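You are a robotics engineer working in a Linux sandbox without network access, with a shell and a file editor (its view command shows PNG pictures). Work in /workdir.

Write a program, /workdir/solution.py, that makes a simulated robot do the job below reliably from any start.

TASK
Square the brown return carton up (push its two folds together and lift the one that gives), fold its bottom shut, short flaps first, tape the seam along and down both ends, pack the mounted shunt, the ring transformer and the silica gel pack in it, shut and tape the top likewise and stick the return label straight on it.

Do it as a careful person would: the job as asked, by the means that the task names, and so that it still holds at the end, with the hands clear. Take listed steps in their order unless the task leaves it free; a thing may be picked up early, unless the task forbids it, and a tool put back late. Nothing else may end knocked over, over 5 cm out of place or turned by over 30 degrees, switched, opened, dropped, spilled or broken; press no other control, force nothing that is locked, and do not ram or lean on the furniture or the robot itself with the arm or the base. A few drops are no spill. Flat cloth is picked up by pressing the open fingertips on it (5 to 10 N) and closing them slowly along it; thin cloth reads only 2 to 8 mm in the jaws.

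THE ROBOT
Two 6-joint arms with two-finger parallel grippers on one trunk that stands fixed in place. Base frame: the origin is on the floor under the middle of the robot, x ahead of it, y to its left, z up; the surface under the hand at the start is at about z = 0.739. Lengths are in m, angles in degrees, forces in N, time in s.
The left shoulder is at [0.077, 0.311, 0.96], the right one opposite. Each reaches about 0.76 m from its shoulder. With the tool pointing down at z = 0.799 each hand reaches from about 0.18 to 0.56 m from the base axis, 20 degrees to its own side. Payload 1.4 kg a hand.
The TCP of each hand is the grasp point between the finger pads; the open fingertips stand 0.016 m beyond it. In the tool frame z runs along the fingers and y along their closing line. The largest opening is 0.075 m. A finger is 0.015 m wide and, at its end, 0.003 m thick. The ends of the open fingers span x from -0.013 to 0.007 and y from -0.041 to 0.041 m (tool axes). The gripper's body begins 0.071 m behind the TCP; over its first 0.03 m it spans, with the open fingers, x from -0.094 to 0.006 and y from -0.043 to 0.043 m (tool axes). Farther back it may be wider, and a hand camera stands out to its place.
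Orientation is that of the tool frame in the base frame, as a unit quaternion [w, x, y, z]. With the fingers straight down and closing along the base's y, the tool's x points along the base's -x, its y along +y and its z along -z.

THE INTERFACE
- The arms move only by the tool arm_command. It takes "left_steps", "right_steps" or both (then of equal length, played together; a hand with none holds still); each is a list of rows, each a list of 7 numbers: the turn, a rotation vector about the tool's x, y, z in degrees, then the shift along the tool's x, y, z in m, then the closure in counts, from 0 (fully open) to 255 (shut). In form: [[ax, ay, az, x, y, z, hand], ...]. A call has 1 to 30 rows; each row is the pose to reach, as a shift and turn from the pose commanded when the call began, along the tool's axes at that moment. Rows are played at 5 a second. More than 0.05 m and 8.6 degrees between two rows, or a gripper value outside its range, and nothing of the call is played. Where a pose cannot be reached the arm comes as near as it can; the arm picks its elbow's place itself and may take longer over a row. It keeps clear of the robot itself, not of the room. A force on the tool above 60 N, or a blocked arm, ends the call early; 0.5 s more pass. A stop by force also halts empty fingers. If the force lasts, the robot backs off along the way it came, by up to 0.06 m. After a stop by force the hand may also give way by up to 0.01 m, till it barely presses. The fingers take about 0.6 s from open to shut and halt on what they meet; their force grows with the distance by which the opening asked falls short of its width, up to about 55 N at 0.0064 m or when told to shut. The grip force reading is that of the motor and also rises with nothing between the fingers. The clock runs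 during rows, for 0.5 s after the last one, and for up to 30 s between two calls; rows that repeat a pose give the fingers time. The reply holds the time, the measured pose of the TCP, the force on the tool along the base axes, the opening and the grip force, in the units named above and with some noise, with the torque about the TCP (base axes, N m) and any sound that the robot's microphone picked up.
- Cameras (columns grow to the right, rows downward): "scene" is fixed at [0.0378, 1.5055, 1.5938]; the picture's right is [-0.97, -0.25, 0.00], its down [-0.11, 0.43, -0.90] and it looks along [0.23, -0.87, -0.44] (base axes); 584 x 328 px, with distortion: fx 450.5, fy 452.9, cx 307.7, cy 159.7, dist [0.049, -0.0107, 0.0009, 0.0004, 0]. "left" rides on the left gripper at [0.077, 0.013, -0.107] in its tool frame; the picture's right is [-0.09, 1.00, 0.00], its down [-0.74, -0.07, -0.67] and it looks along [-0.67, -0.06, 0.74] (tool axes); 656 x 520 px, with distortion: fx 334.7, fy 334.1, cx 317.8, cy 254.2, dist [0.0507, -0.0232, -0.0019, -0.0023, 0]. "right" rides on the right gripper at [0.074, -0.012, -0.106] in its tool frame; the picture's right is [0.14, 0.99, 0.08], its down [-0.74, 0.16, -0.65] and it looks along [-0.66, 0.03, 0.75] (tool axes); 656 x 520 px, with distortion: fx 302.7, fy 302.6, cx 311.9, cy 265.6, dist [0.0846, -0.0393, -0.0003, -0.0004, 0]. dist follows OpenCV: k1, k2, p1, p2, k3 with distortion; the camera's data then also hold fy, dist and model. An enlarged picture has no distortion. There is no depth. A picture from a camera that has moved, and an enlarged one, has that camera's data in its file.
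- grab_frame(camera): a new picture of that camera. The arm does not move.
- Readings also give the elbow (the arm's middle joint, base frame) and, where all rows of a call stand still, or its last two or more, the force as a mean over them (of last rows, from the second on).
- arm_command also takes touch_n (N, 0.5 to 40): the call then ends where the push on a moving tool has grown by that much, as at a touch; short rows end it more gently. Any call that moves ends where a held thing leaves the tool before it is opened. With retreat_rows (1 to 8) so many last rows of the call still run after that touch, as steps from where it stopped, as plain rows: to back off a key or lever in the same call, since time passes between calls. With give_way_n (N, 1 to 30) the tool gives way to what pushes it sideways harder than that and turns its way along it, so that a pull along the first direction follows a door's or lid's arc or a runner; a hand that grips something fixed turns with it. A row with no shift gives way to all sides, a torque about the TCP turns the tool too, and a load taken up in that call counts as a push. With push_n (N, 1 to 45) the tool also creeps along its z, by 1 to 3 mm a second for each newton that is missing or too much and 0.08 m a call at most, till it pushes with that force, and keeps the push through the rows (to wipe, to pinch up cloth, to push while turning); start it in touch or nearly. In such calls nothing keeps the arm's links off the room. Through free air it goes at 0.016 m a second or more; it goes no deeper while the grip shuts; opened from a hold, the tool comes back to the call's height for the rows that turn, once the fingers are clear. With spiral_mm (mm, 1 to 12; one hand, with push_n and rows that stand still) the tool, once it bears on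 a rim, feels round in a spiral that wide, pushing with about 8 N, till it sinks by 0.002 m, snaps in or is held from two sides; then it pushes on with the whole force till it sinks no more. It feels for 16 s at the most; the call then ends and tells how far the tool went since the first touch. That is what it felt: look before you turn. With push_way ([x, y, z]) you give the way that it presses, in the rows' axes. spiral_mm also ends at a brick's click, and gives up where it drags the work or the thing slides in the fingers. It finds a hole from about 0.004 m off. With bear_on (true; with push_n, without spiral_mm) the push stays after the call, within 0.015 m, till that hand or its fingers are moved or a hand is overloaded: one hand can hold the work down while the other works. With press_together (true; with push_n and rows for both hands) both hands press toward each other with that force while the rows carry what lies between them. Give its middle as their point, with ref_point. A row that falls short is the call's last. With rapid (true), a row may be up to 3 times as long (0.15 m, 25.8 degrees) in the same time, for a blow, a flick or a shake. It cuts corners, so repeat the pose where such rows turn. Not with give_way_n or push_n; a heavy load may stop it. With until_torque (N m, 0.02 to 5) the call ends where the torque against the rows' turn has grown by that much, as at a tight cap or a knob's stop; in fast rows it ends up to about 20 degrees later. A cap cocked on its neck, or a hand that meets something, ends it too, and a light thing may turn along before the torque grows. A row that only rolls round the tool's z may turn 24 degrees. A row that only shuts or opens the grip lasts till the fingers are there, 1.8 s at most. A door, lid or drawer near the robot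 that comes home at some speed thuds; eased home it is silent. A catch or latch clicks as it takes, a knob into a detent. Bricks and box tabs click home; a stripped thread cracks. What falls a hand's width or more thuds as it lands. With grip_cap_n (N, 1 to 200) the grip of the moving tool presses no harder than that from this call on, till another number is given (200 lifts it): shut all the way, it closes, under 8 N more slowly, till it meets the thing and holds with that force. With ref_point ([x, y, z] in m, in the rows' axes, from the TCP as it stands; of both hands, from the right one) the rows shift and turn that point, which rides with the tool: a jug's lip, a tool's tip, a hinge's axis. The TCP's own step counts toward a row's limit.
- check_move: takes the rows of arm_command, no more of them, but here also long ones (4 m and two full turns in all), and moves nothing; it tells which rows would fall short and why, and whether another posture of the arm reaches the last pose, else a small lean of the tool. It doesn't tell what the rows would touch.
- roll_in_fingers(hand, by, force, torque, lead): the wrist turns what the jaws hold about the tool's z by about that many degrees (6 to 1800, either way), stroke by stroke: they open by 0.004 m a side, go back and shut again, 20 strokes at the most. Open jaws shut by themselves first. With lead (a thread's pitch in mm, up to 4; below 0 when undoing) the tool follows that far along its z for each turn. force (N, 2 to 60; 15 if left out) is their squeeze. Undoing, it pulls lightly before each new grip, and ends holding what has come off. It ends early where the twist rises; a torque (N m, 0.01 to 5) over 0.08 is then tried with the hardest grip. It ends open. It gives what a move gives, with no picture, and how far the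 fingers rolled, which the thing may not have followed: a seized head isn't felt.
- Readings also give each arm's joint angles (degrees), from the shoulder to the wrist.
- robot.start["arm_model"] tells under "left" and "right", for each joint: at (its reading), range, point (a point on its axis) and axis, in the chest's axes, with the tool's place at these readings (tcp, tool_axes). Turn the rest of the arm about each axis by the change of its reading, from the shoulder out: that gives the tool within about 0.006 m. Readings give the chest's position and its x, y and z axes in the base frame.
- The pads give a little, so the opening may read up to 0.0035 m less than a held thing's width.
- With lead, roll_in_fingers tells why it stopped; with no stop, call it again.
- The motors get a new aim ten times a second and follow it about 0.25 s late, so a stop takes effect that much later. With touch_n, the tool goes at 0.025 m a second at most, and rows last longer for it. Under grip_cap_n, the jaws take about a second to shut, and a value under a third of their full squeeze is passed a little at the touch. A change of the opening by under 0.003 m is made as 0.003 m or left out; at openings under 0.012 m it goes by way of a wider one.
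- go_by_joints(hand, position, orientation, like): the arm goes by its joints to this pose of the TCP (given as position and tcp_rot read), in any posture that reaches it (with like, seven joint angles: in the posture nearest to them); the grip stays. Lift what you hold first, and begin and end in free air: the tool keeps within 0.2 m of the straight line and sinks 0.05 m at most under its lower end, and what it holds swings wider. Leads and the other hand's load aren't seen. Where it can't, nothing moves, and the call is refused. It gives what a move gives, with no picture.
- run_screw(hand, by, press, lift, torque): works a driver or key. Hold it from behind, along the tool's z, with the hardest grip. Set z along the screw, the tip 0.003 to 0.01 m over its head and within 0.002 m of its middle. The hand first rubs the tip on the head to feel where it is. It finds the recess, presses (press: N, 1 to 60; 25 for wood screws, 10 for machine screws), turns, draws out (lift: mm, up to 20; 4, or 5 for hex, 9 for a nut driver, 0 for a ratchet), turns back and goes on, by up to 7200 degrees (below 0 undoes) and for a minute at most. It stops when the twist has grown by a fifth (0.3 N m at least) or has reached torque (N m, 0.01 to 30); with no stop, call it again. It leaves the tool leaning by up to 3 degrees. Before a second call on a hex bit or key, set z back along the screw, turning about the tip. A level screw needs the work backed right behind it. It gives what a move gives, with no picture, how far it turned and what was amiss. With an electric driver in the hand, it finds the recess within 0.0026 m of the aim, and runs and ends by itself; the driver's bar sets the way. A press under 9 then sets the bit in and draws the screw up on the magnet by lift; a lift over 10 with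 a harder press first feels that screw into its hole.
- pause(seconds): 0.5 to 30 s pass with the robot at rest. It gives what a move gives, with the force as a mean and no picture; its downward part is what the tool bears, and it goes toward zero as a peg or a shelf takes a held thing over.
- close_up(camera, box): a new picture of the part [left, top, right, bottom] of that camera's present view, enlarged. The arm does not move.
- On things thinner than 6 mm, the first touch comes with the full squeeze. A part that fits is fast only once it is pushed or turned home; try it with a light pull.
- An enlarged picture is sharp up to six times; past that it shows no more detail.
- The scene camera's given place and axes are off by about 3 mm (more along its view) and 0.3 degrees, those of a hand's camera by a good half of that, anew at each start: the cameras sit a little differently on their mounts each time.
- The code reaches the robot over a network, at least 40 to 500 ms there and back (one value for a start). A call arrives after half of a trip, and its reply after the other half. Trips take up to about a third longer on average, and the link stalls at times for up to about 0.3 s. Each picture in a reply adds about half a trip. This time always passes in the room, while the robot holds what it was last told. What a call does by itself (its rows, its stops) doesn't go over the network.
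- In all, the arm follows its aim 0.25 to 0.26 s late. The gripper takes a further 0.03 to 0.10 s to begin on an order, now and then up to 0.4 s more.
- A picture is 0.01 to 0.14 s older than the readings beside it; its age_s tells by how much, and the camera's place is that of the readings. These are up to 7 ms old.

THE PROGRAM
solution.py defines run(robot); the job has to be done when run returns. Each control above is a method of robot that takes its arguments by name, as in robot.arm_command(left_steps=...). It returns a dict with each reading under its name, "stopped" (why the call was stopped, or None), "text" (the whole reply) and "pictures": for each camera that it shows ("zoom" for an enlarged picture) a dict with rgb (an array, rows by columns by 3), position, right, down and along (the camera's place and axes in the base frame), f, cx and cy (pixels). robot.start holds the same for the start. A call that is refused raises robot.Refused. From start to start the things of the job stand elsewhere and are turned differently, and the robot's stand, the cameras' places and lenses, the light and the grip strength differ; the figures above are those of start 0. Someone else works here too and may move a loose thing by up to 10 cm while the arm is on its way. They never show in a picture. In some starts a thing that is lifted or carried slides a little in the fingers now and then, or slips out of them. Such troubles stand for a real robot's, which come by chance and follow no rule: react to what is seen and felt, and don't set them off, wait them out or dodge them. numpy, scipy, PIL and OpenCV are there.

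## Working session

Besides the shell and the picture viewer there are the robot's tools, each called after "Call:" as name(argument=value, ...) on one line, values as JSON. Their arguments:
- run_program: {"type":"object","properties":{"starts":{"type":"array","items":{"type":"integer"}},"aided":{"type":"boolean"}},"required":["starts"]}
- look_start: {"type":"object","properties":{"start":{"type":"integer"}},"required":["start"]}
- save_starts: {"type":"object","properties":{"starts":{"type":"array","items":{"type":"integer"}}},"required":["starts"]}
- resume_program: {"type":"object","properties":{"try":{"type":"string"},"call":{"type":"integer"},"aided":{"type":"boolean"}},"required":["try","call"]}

Start 0 reads:
time: 0.0
left_position: [0.2662, 0.4562, 1.0068]
left_tcp_rot: [-0.002, -0.005, 1.0, 0.002]
left_force: [-0.3, 0.8, -0.3]
left_moment: [0.01, 0.01, 0.01]
left_grip_width: 0.0751
left_grip_force: 0.1
left_joint angles: [-31.9, 5.3, 0.0, 93.0, 81.8, 90.3, -31.4]
left_elbow: [0.0981, 0.3231, 1.223]
right_position: [0.3071, -0.1243, 0.9529]
right_tcp_rot: [-0.003, -0.005, 1.0, 0.006]
right_force: [-0.5, 0.4, -0.7]
right_moment: [0.04, 0.0, 0.0]
right_grip_width: 0.0751
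right_grip_force: 0.1
right_joint angles: [30.8, 15.1, 0.0, 93.7, 71.1, 89.3, 30.2]
right_elbow: [0.1361, -0.2552, 1.2151]
chest position: [0.0, 0.0, 0.9601]
chest axes: [[1.0, 0.0, 0.0], [0.0, 1.0, 0.0], [0.0, 0.0, 1.0]]
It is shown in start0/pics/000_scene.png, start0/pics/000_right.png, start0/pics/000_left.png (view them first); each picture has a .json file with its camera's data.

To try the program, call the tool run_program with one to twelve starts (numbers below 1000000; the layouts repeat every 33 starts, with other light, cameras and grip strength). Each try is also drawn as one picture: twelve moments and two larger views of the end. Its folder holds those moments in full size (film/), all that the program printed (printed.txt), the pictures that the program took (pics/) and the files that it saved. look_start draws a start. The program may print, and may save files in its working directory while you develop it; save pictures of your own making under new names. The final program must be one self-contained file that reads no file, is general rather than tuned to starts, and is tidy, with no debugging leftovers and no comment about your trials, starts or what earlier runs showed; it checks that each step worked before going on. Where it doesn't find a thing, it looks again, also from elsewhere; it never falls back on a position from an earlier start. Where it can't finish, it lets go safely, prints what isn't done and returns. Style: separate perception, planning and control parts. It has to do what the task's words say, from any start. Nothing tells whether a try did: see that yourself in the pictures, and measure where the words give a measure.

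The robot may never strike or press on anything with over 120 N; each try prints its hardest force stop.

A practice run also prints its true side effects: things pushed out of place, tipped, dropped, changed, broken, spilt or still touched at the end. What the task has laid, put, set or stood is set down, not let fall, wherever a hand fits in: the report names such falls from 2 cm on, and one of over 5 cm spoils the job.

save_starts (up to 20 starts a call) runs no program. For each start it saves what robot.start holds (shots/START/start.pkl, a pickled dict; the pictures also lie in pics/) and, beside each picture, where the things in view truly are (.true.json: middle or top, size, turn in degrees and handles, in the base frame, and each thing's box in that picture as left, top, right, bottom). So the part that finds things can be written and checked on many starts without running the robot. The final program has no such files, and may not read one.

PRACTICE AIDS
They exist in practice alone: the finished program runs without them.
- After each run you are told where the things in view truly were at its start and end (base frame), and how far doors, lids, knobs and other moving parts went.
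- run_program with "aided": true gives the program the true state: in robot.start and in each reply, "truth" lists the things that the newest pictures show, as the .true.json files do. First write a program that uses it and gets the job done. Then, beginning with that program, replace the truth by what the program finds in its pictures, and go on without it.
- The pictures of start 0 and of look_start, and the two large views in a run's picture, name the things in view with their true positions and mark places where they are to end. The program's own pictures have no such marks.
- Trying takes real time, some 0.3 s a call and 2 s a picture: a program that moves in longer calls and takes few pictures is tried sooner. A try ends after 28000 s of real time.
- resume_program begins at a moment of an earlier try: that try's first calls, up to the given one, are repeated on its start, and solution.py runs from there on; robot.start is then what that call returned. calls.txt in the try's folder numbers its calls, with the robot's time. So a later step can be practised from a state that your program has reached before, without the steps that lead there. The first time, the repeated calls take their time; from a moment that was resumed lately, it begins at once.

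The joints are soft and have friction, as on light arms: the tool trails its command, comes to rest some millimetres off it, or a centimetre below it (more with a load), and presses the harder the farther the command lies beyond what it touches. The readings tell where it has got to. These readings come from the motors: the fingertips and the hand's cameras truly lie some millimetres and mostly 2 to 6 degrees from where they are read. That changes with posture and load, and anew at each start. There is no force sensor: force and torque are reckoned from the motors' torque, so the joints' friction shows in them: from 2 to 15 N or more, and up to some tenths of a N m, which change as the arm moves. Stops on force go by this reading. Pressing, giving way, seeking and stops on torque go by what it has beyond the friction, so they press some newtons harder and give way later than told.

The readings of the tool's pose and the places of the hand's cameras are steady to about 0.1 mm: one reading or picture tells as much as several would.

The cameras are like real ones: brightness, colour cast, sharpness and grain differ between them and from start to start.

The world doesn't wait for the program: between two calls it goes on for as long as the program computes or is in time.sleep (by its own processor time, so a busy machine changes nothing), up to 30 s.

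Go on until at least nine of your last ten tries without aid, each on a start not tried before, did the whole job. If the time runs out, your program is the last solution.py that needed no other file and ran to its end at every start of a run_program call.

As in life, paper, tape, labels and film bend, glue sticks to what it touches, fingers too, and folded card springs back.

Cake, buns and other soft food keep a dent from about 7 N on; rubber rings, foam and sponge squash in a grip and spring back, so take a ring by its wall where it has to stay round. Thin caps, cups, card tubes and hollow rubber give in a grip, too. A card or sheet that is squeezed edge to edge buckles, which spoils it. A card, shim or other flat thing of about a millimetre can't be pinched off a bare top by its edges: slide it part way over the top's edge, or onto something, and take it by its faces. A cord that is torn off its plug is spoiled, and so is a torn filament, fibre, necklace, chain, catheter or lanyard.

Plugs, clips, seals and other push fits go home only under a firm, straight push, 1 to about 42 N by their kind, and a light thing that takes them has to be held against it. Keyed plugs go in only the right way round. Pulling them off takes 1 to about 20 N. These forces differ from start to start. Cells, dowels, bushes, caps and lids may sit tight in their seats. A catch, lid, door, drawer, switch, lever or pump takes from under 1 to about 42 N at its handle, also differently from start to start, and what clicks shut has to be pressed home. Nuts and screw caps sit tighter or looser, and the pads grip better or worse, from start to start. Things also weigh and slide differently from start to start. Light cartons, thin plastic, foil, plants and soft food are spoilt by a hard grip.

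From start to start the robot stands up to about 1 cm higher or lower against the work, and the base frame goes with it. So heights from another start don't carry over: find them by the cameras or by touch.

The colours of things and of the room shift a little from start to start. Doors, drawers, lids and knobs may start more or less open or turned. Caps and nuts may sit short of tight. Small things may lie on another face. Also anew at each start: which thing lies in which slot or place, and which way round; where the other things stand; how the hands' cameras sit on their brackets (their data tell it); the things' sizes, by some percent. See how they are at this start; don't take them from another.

```bash
cd /workdir; ls -laR . | head -50; cat start0/pics/*.json; nproc; free -g; python3 -V
```

```text
.:
total 16
drwxr-xr-x  4 agent agent 4096 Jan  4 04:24 .
drwxr-xr-x 22 root  root  4096 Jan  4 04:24 ..
drwxr-xr-x  2 agent agent 4096 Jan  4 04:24 pics
drwxr-xr-x  3 agent agent 4096 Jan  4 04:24 start0

./pics:
total 8
drwxr-xr-x 2 agent agent 4096 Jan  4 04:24 .
drwxr-xr-x 4 agent agent 4096 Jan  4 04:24 ..

./start0:
total 12
drwxr-xr-x 3 agent agent 4096 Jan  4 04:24 .
drwxr-xr-x 4 agent agent 4096 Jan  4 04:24 ..
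drwxr-xr-x 2 agent agent 4096 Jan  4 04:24 pics

./start0/pics:
total 1212
drwxr-xr-x 2 agent agent   4096 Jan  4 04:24 .
drwxr-xr-x 3 agent agent   4096 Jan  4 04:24 ..
-rw-r--r-- 1 agent agent    278 Jan  1  1970 000_left.json
-rw-r--r-- 1 agent agent 474116 Jan  1  1970 000_left.png
-rw-r--r-- 1 agent agent    279 Jan  1  1970 000_right.json
-rw-r--r-- 1 agent agent 462207 Jan  1  1970 000_right.png
-rw-r--r-- 1 agent agent    274 Jan  1  1970 000_scene.json
-rw-r--r-- 1 agent agent 281848 Jan  1  1970 000_scene.png
{"position": [0.1904, 0.4688, 1.1115], "right": [0.0793, 0.9969, 0.0077], "down": [0.7391, -0.064, 0.6705], "along": [0.6688, -0.0474, -0.7418], "f": 334.7, "cx": 317.8, "cy": 254.2, "fy": 334.1, "dist": [0.0507, -0.0232, -0.0019, -0.0023, 0], "model": "radial", "age_s": 0.094}{"position": [0.2341, -0.1377, 1.0585], "right": [-0.153, 0.9857, -0.0707], "down": [0.7396, 0.1616, 0.6533], "along": [0.6554, 0.0477, -0.7538], "f": 302.7, "cx": 311.9, "cy": 265.6, "fy": 302.6, "dist": [0.0846, -0.0393, -0.0003, -0.0004, 0], "model": "radial", "age_s": 0.085}{"position": [0.0378, 1.5055, 1.5938], "right": [-0.968, -0.251, 0.0], "down": [-0.1107, 0.4271, -0.8974], "along": [0.2252, -0.8687, -0.4413], "f": 450.5, "cx": 307.7, "cy": 159.7, "fy": 452.9, "dist": [0.049, -0.0107, 0.0009, 0.0004, 0], "model": "radial", "age_s": 0.092}2
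               total        used        free      shared  buff/cache   available
Mem:               3           0           3           0           0           3
Swap:              0           0           0
Python 3.13.15
```

View /workdir/start0/pics/000_scene.png

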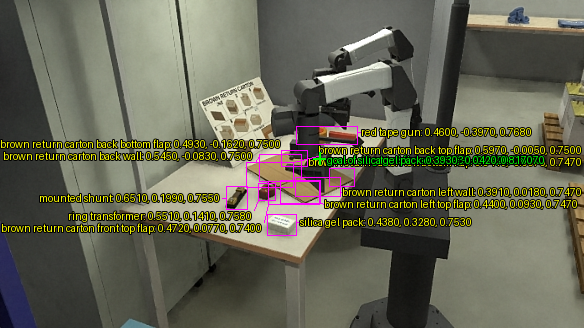

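View /workdir/start0/pics/000_right.png

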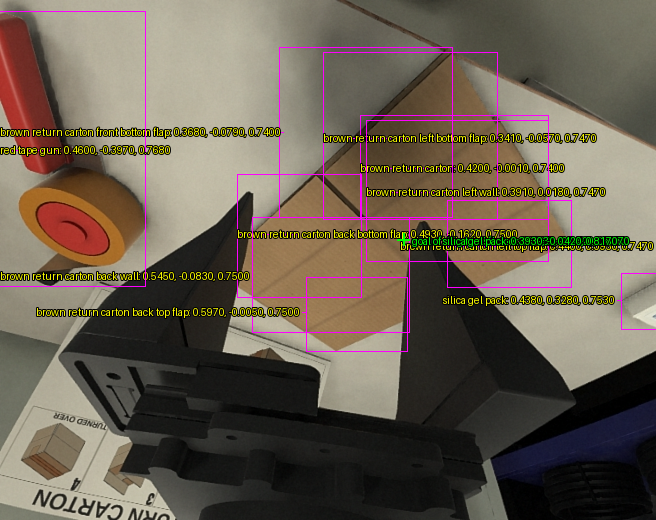

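View /workdir/start0/pics/000_left.png

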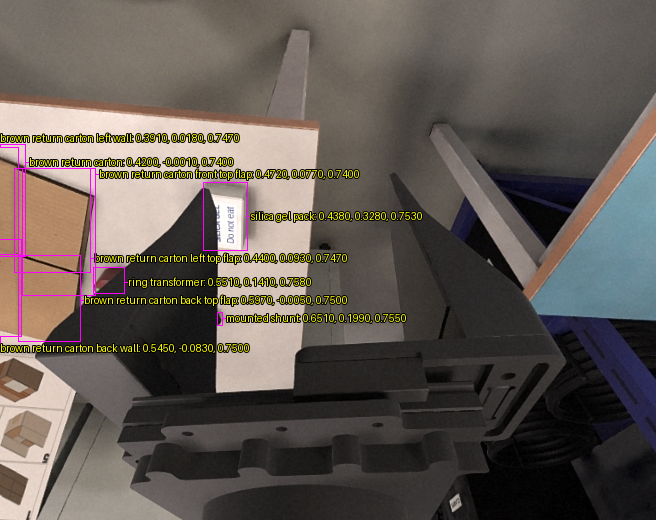

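Call:
save_starts(starts=[0,1,2,3,4,5,6,7,8,9,10,11,12,13,14,15,16,17,18,19])

```text
shots/0: start.pkl, pics/000_scene.true.json, pics/000_right.true.json, pics/000_left.true.json
shots/1: start.pkl, pics/000_scene.true.json, pics/000_right.true.json, pics/000_left.true.json
shots/2: start.pkl, pics/000_scene.true.json, pics/000_right.true.json, pics/000_left.true.json
shots/3: start.pkl, pics/000_scene.true.json, pics/000_right.true.json, pics/000_left.true.json
shots/4: start.pkl, pics/000_scene.true.json, pics/000_right.true.json, pics/000_left.true.json
shots/5: start.pkl, pics/000_scene.true.json, pics/000_right.true.json, pics/000_left.true.json
shots/6: start.pkl, pics/000_scene.true.json, pics/000_right.true.json, pics/000_left.true.json
shots/7: start.pkl, pics/000_scene.true.json, pics/000_right.true.json, pics/000_left.true.json
shots/8: start.pkl, pics/000_scene.true.json, pics/000_right.true.json, pics/000_left.true.json
shots/9: start.pkl, pics/000_scene.true.json, pics/000_right.true.json, pics/000_left.true.json
shots/10: start.pkl, pics/000_scene.true.json, pics/000_right.true.json, pics/000_left.true.json
shots/11: start.pkl, pics/000_scene.true.json, pics/000_right.true.json, pics/000_left.true.json
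shots/12: start.pkl, pics/000_scene.true.json, pics/000_right.true.json, pics/000_left.true.json
shots/13: start.pkl, pics/000_scene.true.json, pics/000_right.true.json, pics/000_left.true.json
shots/14: start.pkl, pics/000_scene.true.json, pics/000_right.true.json, pics/000_left.true.json
shots/15: start.pkl, pics/000_scene.true.json, pics/000_right.true.json, pics/000_left.true.json
shots/16: start.pkl, pics/000_scene.true.json, pics/000_right.true.json, pics/000_left.true.json
shots/17: start.pkl, pics/000_scene.true.json, pics/000_right.true.json, pics/000_left.true.json
shots/18: start.pkl, pics/000_scene.true.json, pics/000_right.true.json, pics/000_left.true.json
shots/19: start.pkl, pics/000_scene.true.json, pics/000_right.true.json, pics/000_left.true.json
```

Call:
look_start(start=1)

```text
time: 0.0
left_position: [0.308, 0.2452, 0.9989]
left_tcp_rot: [0.001, 0.003, 1.0, -0.004]
left_force: [-0.2, 0.2, -0.3]
left_moment: [0.0, 0.0, -0.02]
left_grip_width: 0.075
left_grip_force: 0.0
left_joint angles: [10.4, 5.4, 0.0, 94.6, 79.8, 89.5, 10.1]
left_elbow: [0.104, 0.292, 1.223]
right_position: [0.2681, -0.0286, 0.9629]
right_tcp_rot: [-0.004, -0.009, 1.0, 0.003]
right_force: [-0.4, -0.5, 0.5]
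right_moment: [0.02, 0.0, 0.01]
right_grip_width: 0.075
right_grip_force: 0.1
right_joint angles: [46.9, 22.0, 0.0, 82.2, 75.8, 89.5, 46.0]
right_elbow: [0.141, -0.213, 1.205]
chest position: [0.0001, -0.0, 0.9598]
chest axes: [[1.0, 0.0004, 0.0], [-0.0004, 1.0, 0.0], [0.0, 0.0, 1.0]]
pictures: runs/002_start1/pics/000_scene.png, runs/002_start1/pics/000_right.png, runs/002_start1/pics/000_left.png
```

```bash
cd /workdir; cat shots/0/pics/000_scene.true.json; echo; cat shots/0/pics/000_right.true.json; echo; python3 -c "
import pickle
s=pickle.load(open('shots/0/start.pkl','rb'))
for k,v in s.items():
    if k=='pictures':
        for c,p in v.items(): print(c,{a:(b if a!='rgb' else b.shape) for a,b in p.items()})
    else: print(k,':',v)
"; pip list 2>/dev/null
```

```text
{"time_s": 0.0, "things": [{"name": "brown return carton", "centre": [0.42, -0.001, 0.74], "size": [0.22, 0.111, 0.004], "yaw": -33.0, "tilt": 0, "foot_top_z": [0.739, 0.742]}, {"name": "mounted shunt", "centre": [0.651, 0.199, 0.755], "size": [0.124, 0.036, 0.032], "yaw": 91.0, "tilt": 0, "foot_top_z": [0.739, 0.771], "box": [226, 186, 247, 209]}, {"name": "brown return carton inside", "top": [0.393, -0.042, 0.817], "size": [0.208, 0.138], "yaw": -33.0}, {"name": "ring transformer", "centre": [0.551, 0.141, 0.758], "size": [0.052, 0.066, 0.038], "yaw": -12.0, "tilt": 0, "foot_top_z": [0.739, 0.777], "box": [258, 183, 275, 200]}, {"name": "silica gel pack", "centre": [0.438, 0.328, 0.753], "size": [0.084, 0.051, 0.028], "yaw": 167.0, "tilt": 0, "foot_top_z": [0.739, 0.767], "box": [267, 214, 296, 235]}, {"name": "brown return carton left bottom flap", "centre": [0.341, -0.057, 0.747], "handles": [[0.345, -0.095, 0.748]], "moves": "turns", "axis": [0.83, -0.55, 0.03], "pivot": [0.362, -0.025, 0.747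], "now": 0.0, "shut_open": [90.0, 0.0], "box": [329, 168, 354, 186]}, {"name": "brown return carton front bottom flap", "centre": [0.368, -0.079, 0.74], "handles": [[0.322, -0.084, 0.74]], "moves": "turns", "axis": [-0.83, 0.55, 0.0], "pivot": [0.389, -0.047, 0.74], "now": 0.0, "shut_open": [90.0, 0.0]}, {"name": "brown return carton left wall", "centre": [0.391, 0.018, 0.747], "moves": "turns", "axis": [-0.55, -0.83, 0.0], "pivot": [0.453, -0.023, 0.748], "now": 2.0, "shut_open": [90.0, 0.0], "box": [295, 177, 340, 196]}, {"name": "brown return carton back bottom flap", "centre": [0.493, -0.162, 0.75], "handles": [[0.507, -0.206, 0.75]], "moves": "turns", "axis": [0.83, -0.55, 0.0], "pivot": [0.514, -0.13, 0.75], "now": 0.0, "shut_open": [90.0, 0.0], "box": [281, 150, 307, 166]}, {"name": "brown return carton back wall", "centre": [0.545, -0.083, 0.75], "moves": "turns", "axis": [-0.55, -0.83, 0.0], "pivot": [0.637, -0.144, 0.748], "now": 178.0, "shut_open": [90.0, 0.0], "box": [259, 154, 301, 181]}, {"name": "brown return carton left top flap", "centre": [0.44, 0.093, 0.747], "handles": [[0.456, 0.118, 0.747]], "moves": "turns", "axis": [-0.83, 0.55, -0.03], "pivot": [0.419, 0.062, 0.747], "now": 0.0, "shut_open": [90.0, 0.0], "box": [280, 180, 320, 203]}, {"name": "brown return carton front top flap", "centre": [0.472, 0.077, 0.74], "handles": [[0.488, 0.102, 0.74]], "moves": "turns", "axis": [0.83, -0.55, 0.0], "pivot": [0.45, 0.046, 0.74], "now": 0.0, "shut_open": [90.0, 0.0], "box": [268, 181, 319, 204]}, {"name": "brown return carton back top flap", "centre": [0.597, -0.005, 0.75], "handles": [[0.613, 0.02, 0.75]], "moves": "turns", "axis": [-0.83, 0.55, 0.0], "pivot": [0.576, -0.037, 0.75], "now": 0.0, "shut_open": [90.0, 0.0], "box": [246, 162, 293, 187]}, {"name":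 "red tape gun", "centre": [0.46, -0.397, 0.768], "size": [0.307, 0.125, 0.058], "yaw": -5.0, "tilt": 0, "foot_top_z": [0.739, 0.797], "handles": [[0.365, -0.407, 0.768]], "box": [296, 126, 357, 144]}]}
{"time_s": 0.0, "things": [{"name": "brown return carton", "centre": [0.42, -0.001, 0.74], "size": [0.22, 0.111, 0.004], "yaw": -33.0, "tilt": 0, "foot_top_z": [0.739, 0.742], "box": [360, 115, 548, 219]}, {"name": "mounted shunt", "centre": [0.651, 0.199, 0.755], "size": [0.124, 0.036, 0.032], "yaw": 91.0, "tilt": 0, "foot_top_z": [0.739, 0.771]}, {"name": "brown return carton inside", "top": [0.393, -0.042, 0.817], "size": [0.208, 0.138], "yaw": -33.0}, {"name": "ring transformer", "centre": [0.551, 0.141, 0.758], "size": [0.052, 0.066, 0.038], "yaw": -12.0, "tilt": 0, "foot_top_z": [0.739, 0.777]}, {"name": "silica gel pack", "centre": [0.438, 0.328, 0.753], "size": [0.084, 0.051, 0.028], "yaw": 167.0, "tilt": 0, "foot_top_z": [0.739, 0.767], "box": [621, 273, 672, 329]}, {"name": "brown return carton left bottom flap", "centre": [0.341, -0.057, 0.747], "handles": [[0.345, -0.095, 0.748]], "moves": "turns", "axis": [0.83, -0.55, 0.03], "pivot": [0.362, -0.025, 0.747], "now": 0.0, "shut_open": [90.0, 0.0], "box": [323, 52, 497, 219]}, {"name": "brown return carton front bottom flap", "centre": [0.368, -0.079, 0.74], "handles": [[0.322, -0.084, 0.74]], "moves": "turns", "axis": [-0.83, 0.55, 0.0], "pivot": [0.389, -0.047, 0.74], "now": 0.0, "shut_open": [90.0, 0.0], "box": [279, 47, 452, 217]}, {"name": "brown return carton left wall", "centre": [0.391, 0.018, 0.747], "moves": "turns", "axis": [-0.55, -0.83, 0.0], "pivot": [0.453, -0.023, 0.748], "now": 2.0, "shut_open": [90.0, 0.0], "box": [366, 120, 548, 261]}, {"name": "brown return carton back bottom flap", "centre":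 [0.493, -0.162, 0.75], "handles": [[0.507, -0.206, 0.75]], "moves": "turns", "axis": [0.83, -0.55, 0.0], "pivot": [0.514, -0.13, 0.75], "now": 0.0, "shut_open": [90.0, 0.0], "box": [237, 174, 361, 297]}, {"name": "brown return carton back wall", "centre": [0.545, -0.083, 0.75], "moves": "turns", "axis": [-0.55, -0.83, 0.0], "pivot": [0.637, -0.144, 0.748], "now": 178.0, "shut_open": [90.0, 0.0], "box": [252, 217, 409, 332]}, {"name": "brown return carton left top flap", "centre": [0.44, 0.093, 0.747], "handles": [[0.456, 0.118, 0.747]], "moves": "turns", "axis": [-0.83, 0.55, -0.03], "pivot": [0.419, 0.062, 0.747], "now": 0.0, "shut_open": [90.0, 0.0], "box": [447, 200, 571, 287]}, {"name": "brown return carton front top flap", "centre": [0.472, 0.077, 0.74], "handles": [[0.488, 0.102, 0.74]], "moves": "turns", "axis": [0.83, -0.55, 0.0], "pivot": [0.45, 0.046, 0.74], "now": 0.0, "shut_open": [90.0, 0.0]}, {"name": "brown return carton back top flap", "centre": [0.597, -0.005, 0.75], "handles": [[0.613, 0.02, 0.75]], "moves": "turns", "axis": [-0.83, 0.55, 0.0], "pivot": [0.576, -0.037, 0.75], "now": 0.0, "shut_open": [90.0, 0.0], "box": [306, 277, 407, 351]}, {"name": "red tape gun", "centre": [0.46, -0.397, 0.768], "size": [0.307, 0.125, 0.058], "yaw": -5.0, "tilt": 0, "foot_top_z": [0.739, 0.797], "handles": [[0.365, -0.407, 0.768]], "box": [-31, 11, 145, 286]}]}
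stopped : None
text : time: 0.0
left_position: [0.2662, 0.4562, 1.0068]
left_tcp_rot: [-0.002, -0.005, 1.0, 0.002]
left_force: [-0.3, 0.8, -0.3]
left_moment: [0.01, 0.01, 0.01]
left_grip_width: 0.0751
left_grip_force: 0.1
left_joint angles: [-31.9, 5.3, 0.0, 93.0, 81.8, 90.3, -31.4]
left_elbow: [0.0981, 0.3231, 1.223]
right_position: [0.3071, -0.1243, 0.9529]
right_tcp_rot: [-0.003, -0.005, 1.0, 0.006]
right_force: [-0.5, 0.4, -0.7]
right_moment: [0.04, 0.0, 0.0]
right_grip_width: 0.0751
right_grip_force: 0.1
right_joint angles: [30.8, 15.1, 0.0, 93.7, 71.1, 89.3, 30.2]
right_elbow: [0.1361, -0.2552, 1.2151]
chest position: [0.0, 0.0, 0.9601]
chest axes: [[1.0, 0.0, 0.0], [0.0, 1.0, 0.0], [0.0, 0.0, 1.0]]
time : 0.0
left_position : [0.2662, 0.4562, 1.0068]
left_tcp_rot : [-0.002, -0.005, 1.0, 0.002]
left_force : [-0.3, 0.8, -0.3]
left_moment : [0.01, 0.01, 0.01]
left_grip_width : 0.0751
left_grip_force : 0.1
left_joint angles : [-31.9, 5.3, 0.0, 93.0, 81.8, 90.3, -31.4]
left_elbow : [0.0981, 0.3231, 1.223]
right_position : [0.3071, -0.1243, 0.9529]
right_tcp_rot : [-0.003, -0.005, 1.0, 0.006]
right_force : [-0.5, 0.4, -0.7]
right_moment : [0.04, 0.0, 0.0]
right_grip_width : 0.0751
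right_grip_force : 0.1
right_joint angles : [30.8, 15.1, 0.0, 93.7, 71.1, 89.3, 30.2]
right_elbow : [0.1361, -0.2552, 1.2151]
chest position : [0.0, 0.0, 0.9601]
chest axes : [[1.0, 0.0, 0.0], [0.0, 1.0, 0.0], [0.0, 0.0, 1.0]]
scene {'position': array([0.0378, 1.5055, 1.5938]), 'right': array([-0.968, -0.251,  0.   ]), 'down': array([-0.1107,  0.4271, -0.8974]), 'along': array([ 0.2252, -0.8687, -0.4413]), 'f': 450.5, 'cx': 307.7, 'cy': 159.7, 'fy': 452.9, 'dist': array([ 0.049 , -0.0107,  0.0009,  0.0004,  0.    ]), 'model': 'radial', 'age_s': 0.092, 'rgb': (328, 584, 3)}
right {'position': array([ 0.2341, -0.1377,  1.0585]), 'right': array([-0.153 ,  0.9857, -0.0707]), 'down': array([0.7396, 0.1616, 0.6533]), 'along': array([ 0.6554,  0.0477, -0.7538]), 'f': 302.7, 'cx': 311.9, 'cy': 265.6, 'fy': 302.6, 'dist': array([ 0.0846, -0.0393, -0.0003, -0.0004,  0.    ]), 'model': 'radial', 'age_s': 0.085, 'rgb': (520, 656, 3)}
left {'position': array([0.1904, 0.4688, 1.1115]), 'right': array([0.0793, 0.9969, 0.0077]), 'down': array([ 0.7391, -0.064 ,  0.6705]), 'along': array([ 0.6688, -0.0474, -0.7418]), 'f': 334.7, 'cx': 317.8, 'cy': 254.2, 'fy': 334.1, 'dist': array([ 0.0507, -0.0232, -0.0019, -0.0023,  0.    ]), 'model': 'radial', 'age_s': 0.094, 'rgb': (520, 656, 3)}
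arm_model : {'left': {'at': [-31.9, 5.27, 0.0, 93.0, 81.81, 90.25, -31.4], 'range': [[-148.0, 173.0], [-88.0, 118.0], [0.0, 0.0], [2.0, 175.0], [-88.0, 88.0], [2.0, 178.0], [-118.0, 118.0]], 'point': [[0.06, 0.3, -0.0409], [0.077, 0.3105, 0.0], [0.077, 0.3105, 0.0], [0.0976, 0.3234, 0.2629], [0.3107, 0.456, 0.287], [0.3442, 0.4769, 0.213], [0.3105, 0.4561, 0.1777]], 'axis': [[0.0, 0.0, -1.0], [-0.5284, 0.849, 0.0], [0.0, 0.0, 0.0], [-0.5284, 0.849, 0.0], [-0.5284, 0.849, 0.0], [0.849, 0.5284, -0.0013], [0.0035, -0.003, 1.0]], 'slides': [False, False, False, False, False, False, False], 'tcp': [0.2661, 0.4561, 0.0469], 'tool_axes': [[-1.0, -0.0087, 0.0034], [-0.0087, 1.0, 0.003], [-0.0035, 0.003, -1.0]]}, 'right': {'at': [30.79, 15.05, 0.0, 93.71, 71.13, 89.27, 30.22], 'range': [[-148.0, 173.0], [-88.0, 118.0], [0.0, 0.0], [2.0, 175.0], [-88.0, 88.0], [2.0, 178.0], [-118.0, 118.0]], 'point': [[0.06, -0.3, -0.0409], [0.0772, -0.2897, 0.0], [0.0772, -0.2897, 0.0], [0.1361, -0.2546, 0.2549], [0.3519, -0.126, 0.233], [0.386, -0.1057, 0.159], [0.3519, -0.1255, 0.1237]], 'axis': [[0.0, 0.0, 1.0], [-0.5119, 0.859, 0.0], [0.0, 0.0, 0.0], [-0.5119, 0.859, 0.0], [-0.5119, 0.859, 0.0], [-0.859, -0.5119, -0.0019], [-0.0049, 0.0119, -0.9999]], 'slides': [False, False, False, False, False, False, False], 'tcp': [0.3072, -0.1244, -0.0071], 'tool_axes': [[-0.9999, -0.01, 0.0048], [-0.0099, 0.9999, 0.0119], [-0.0049, 0.0119, -0.9999]]}}
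```

Call:
save_starts(starts=[20,21,22,23,24,25,26,27,28,29,30,31,32])

```text
shots/20: start.pkl, pics/000_scene.true.json, pics/000_right.true.json, pics/000_left.true.json
shots/21: start.pkl, pics/000_scene.true.json, pics/000_right.true.json, pics/000_left.true.json
shots/22: start.pkl, pics/000_scene.true.json, pics/000_right.true.json, pics/000_left.true.json
shots/23: start.pkl, pics/000_scene.true.json, pics/000_right.true.json, pics/000_left.true.json
shots/24: start.pkl, pics/000_scene.true.json, pics/000_right.true.json, pics/000_left.true.json
shots/25: start.pkl, pics/000_scene.true.json, pics/000_right.true.json, pics/000_left.true.json
shots/26: start.pkl, pics/000_scene.true.json, pics/000_right.true.json, pics/000_left.true.json
shots/27: start.pkl, pics/000_scene.true.json, pics/000_right.true.json, pics/000_left.true.json
shots/28: start.pkl, pics/000_scene.true.json, pics/000_right.true.json, pics/000_left.true.json
shots/29: start.pkl, pics/000_scene.true.json, pics/000_right.true.json, pics/000_left.true.json
shots/30: start.pkl, pics/000_scene.true.json, pics/000_right.true.json, pics/000_left.true.json
shots/31: start.pkl, pics/000_scene.true.json, pics/000_right.true.json, pics/000_left.true.json
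shots/32: start.pkl, pics/000_scene.true.json, pics/000_right.true.json, pics/000_left.true.json
```

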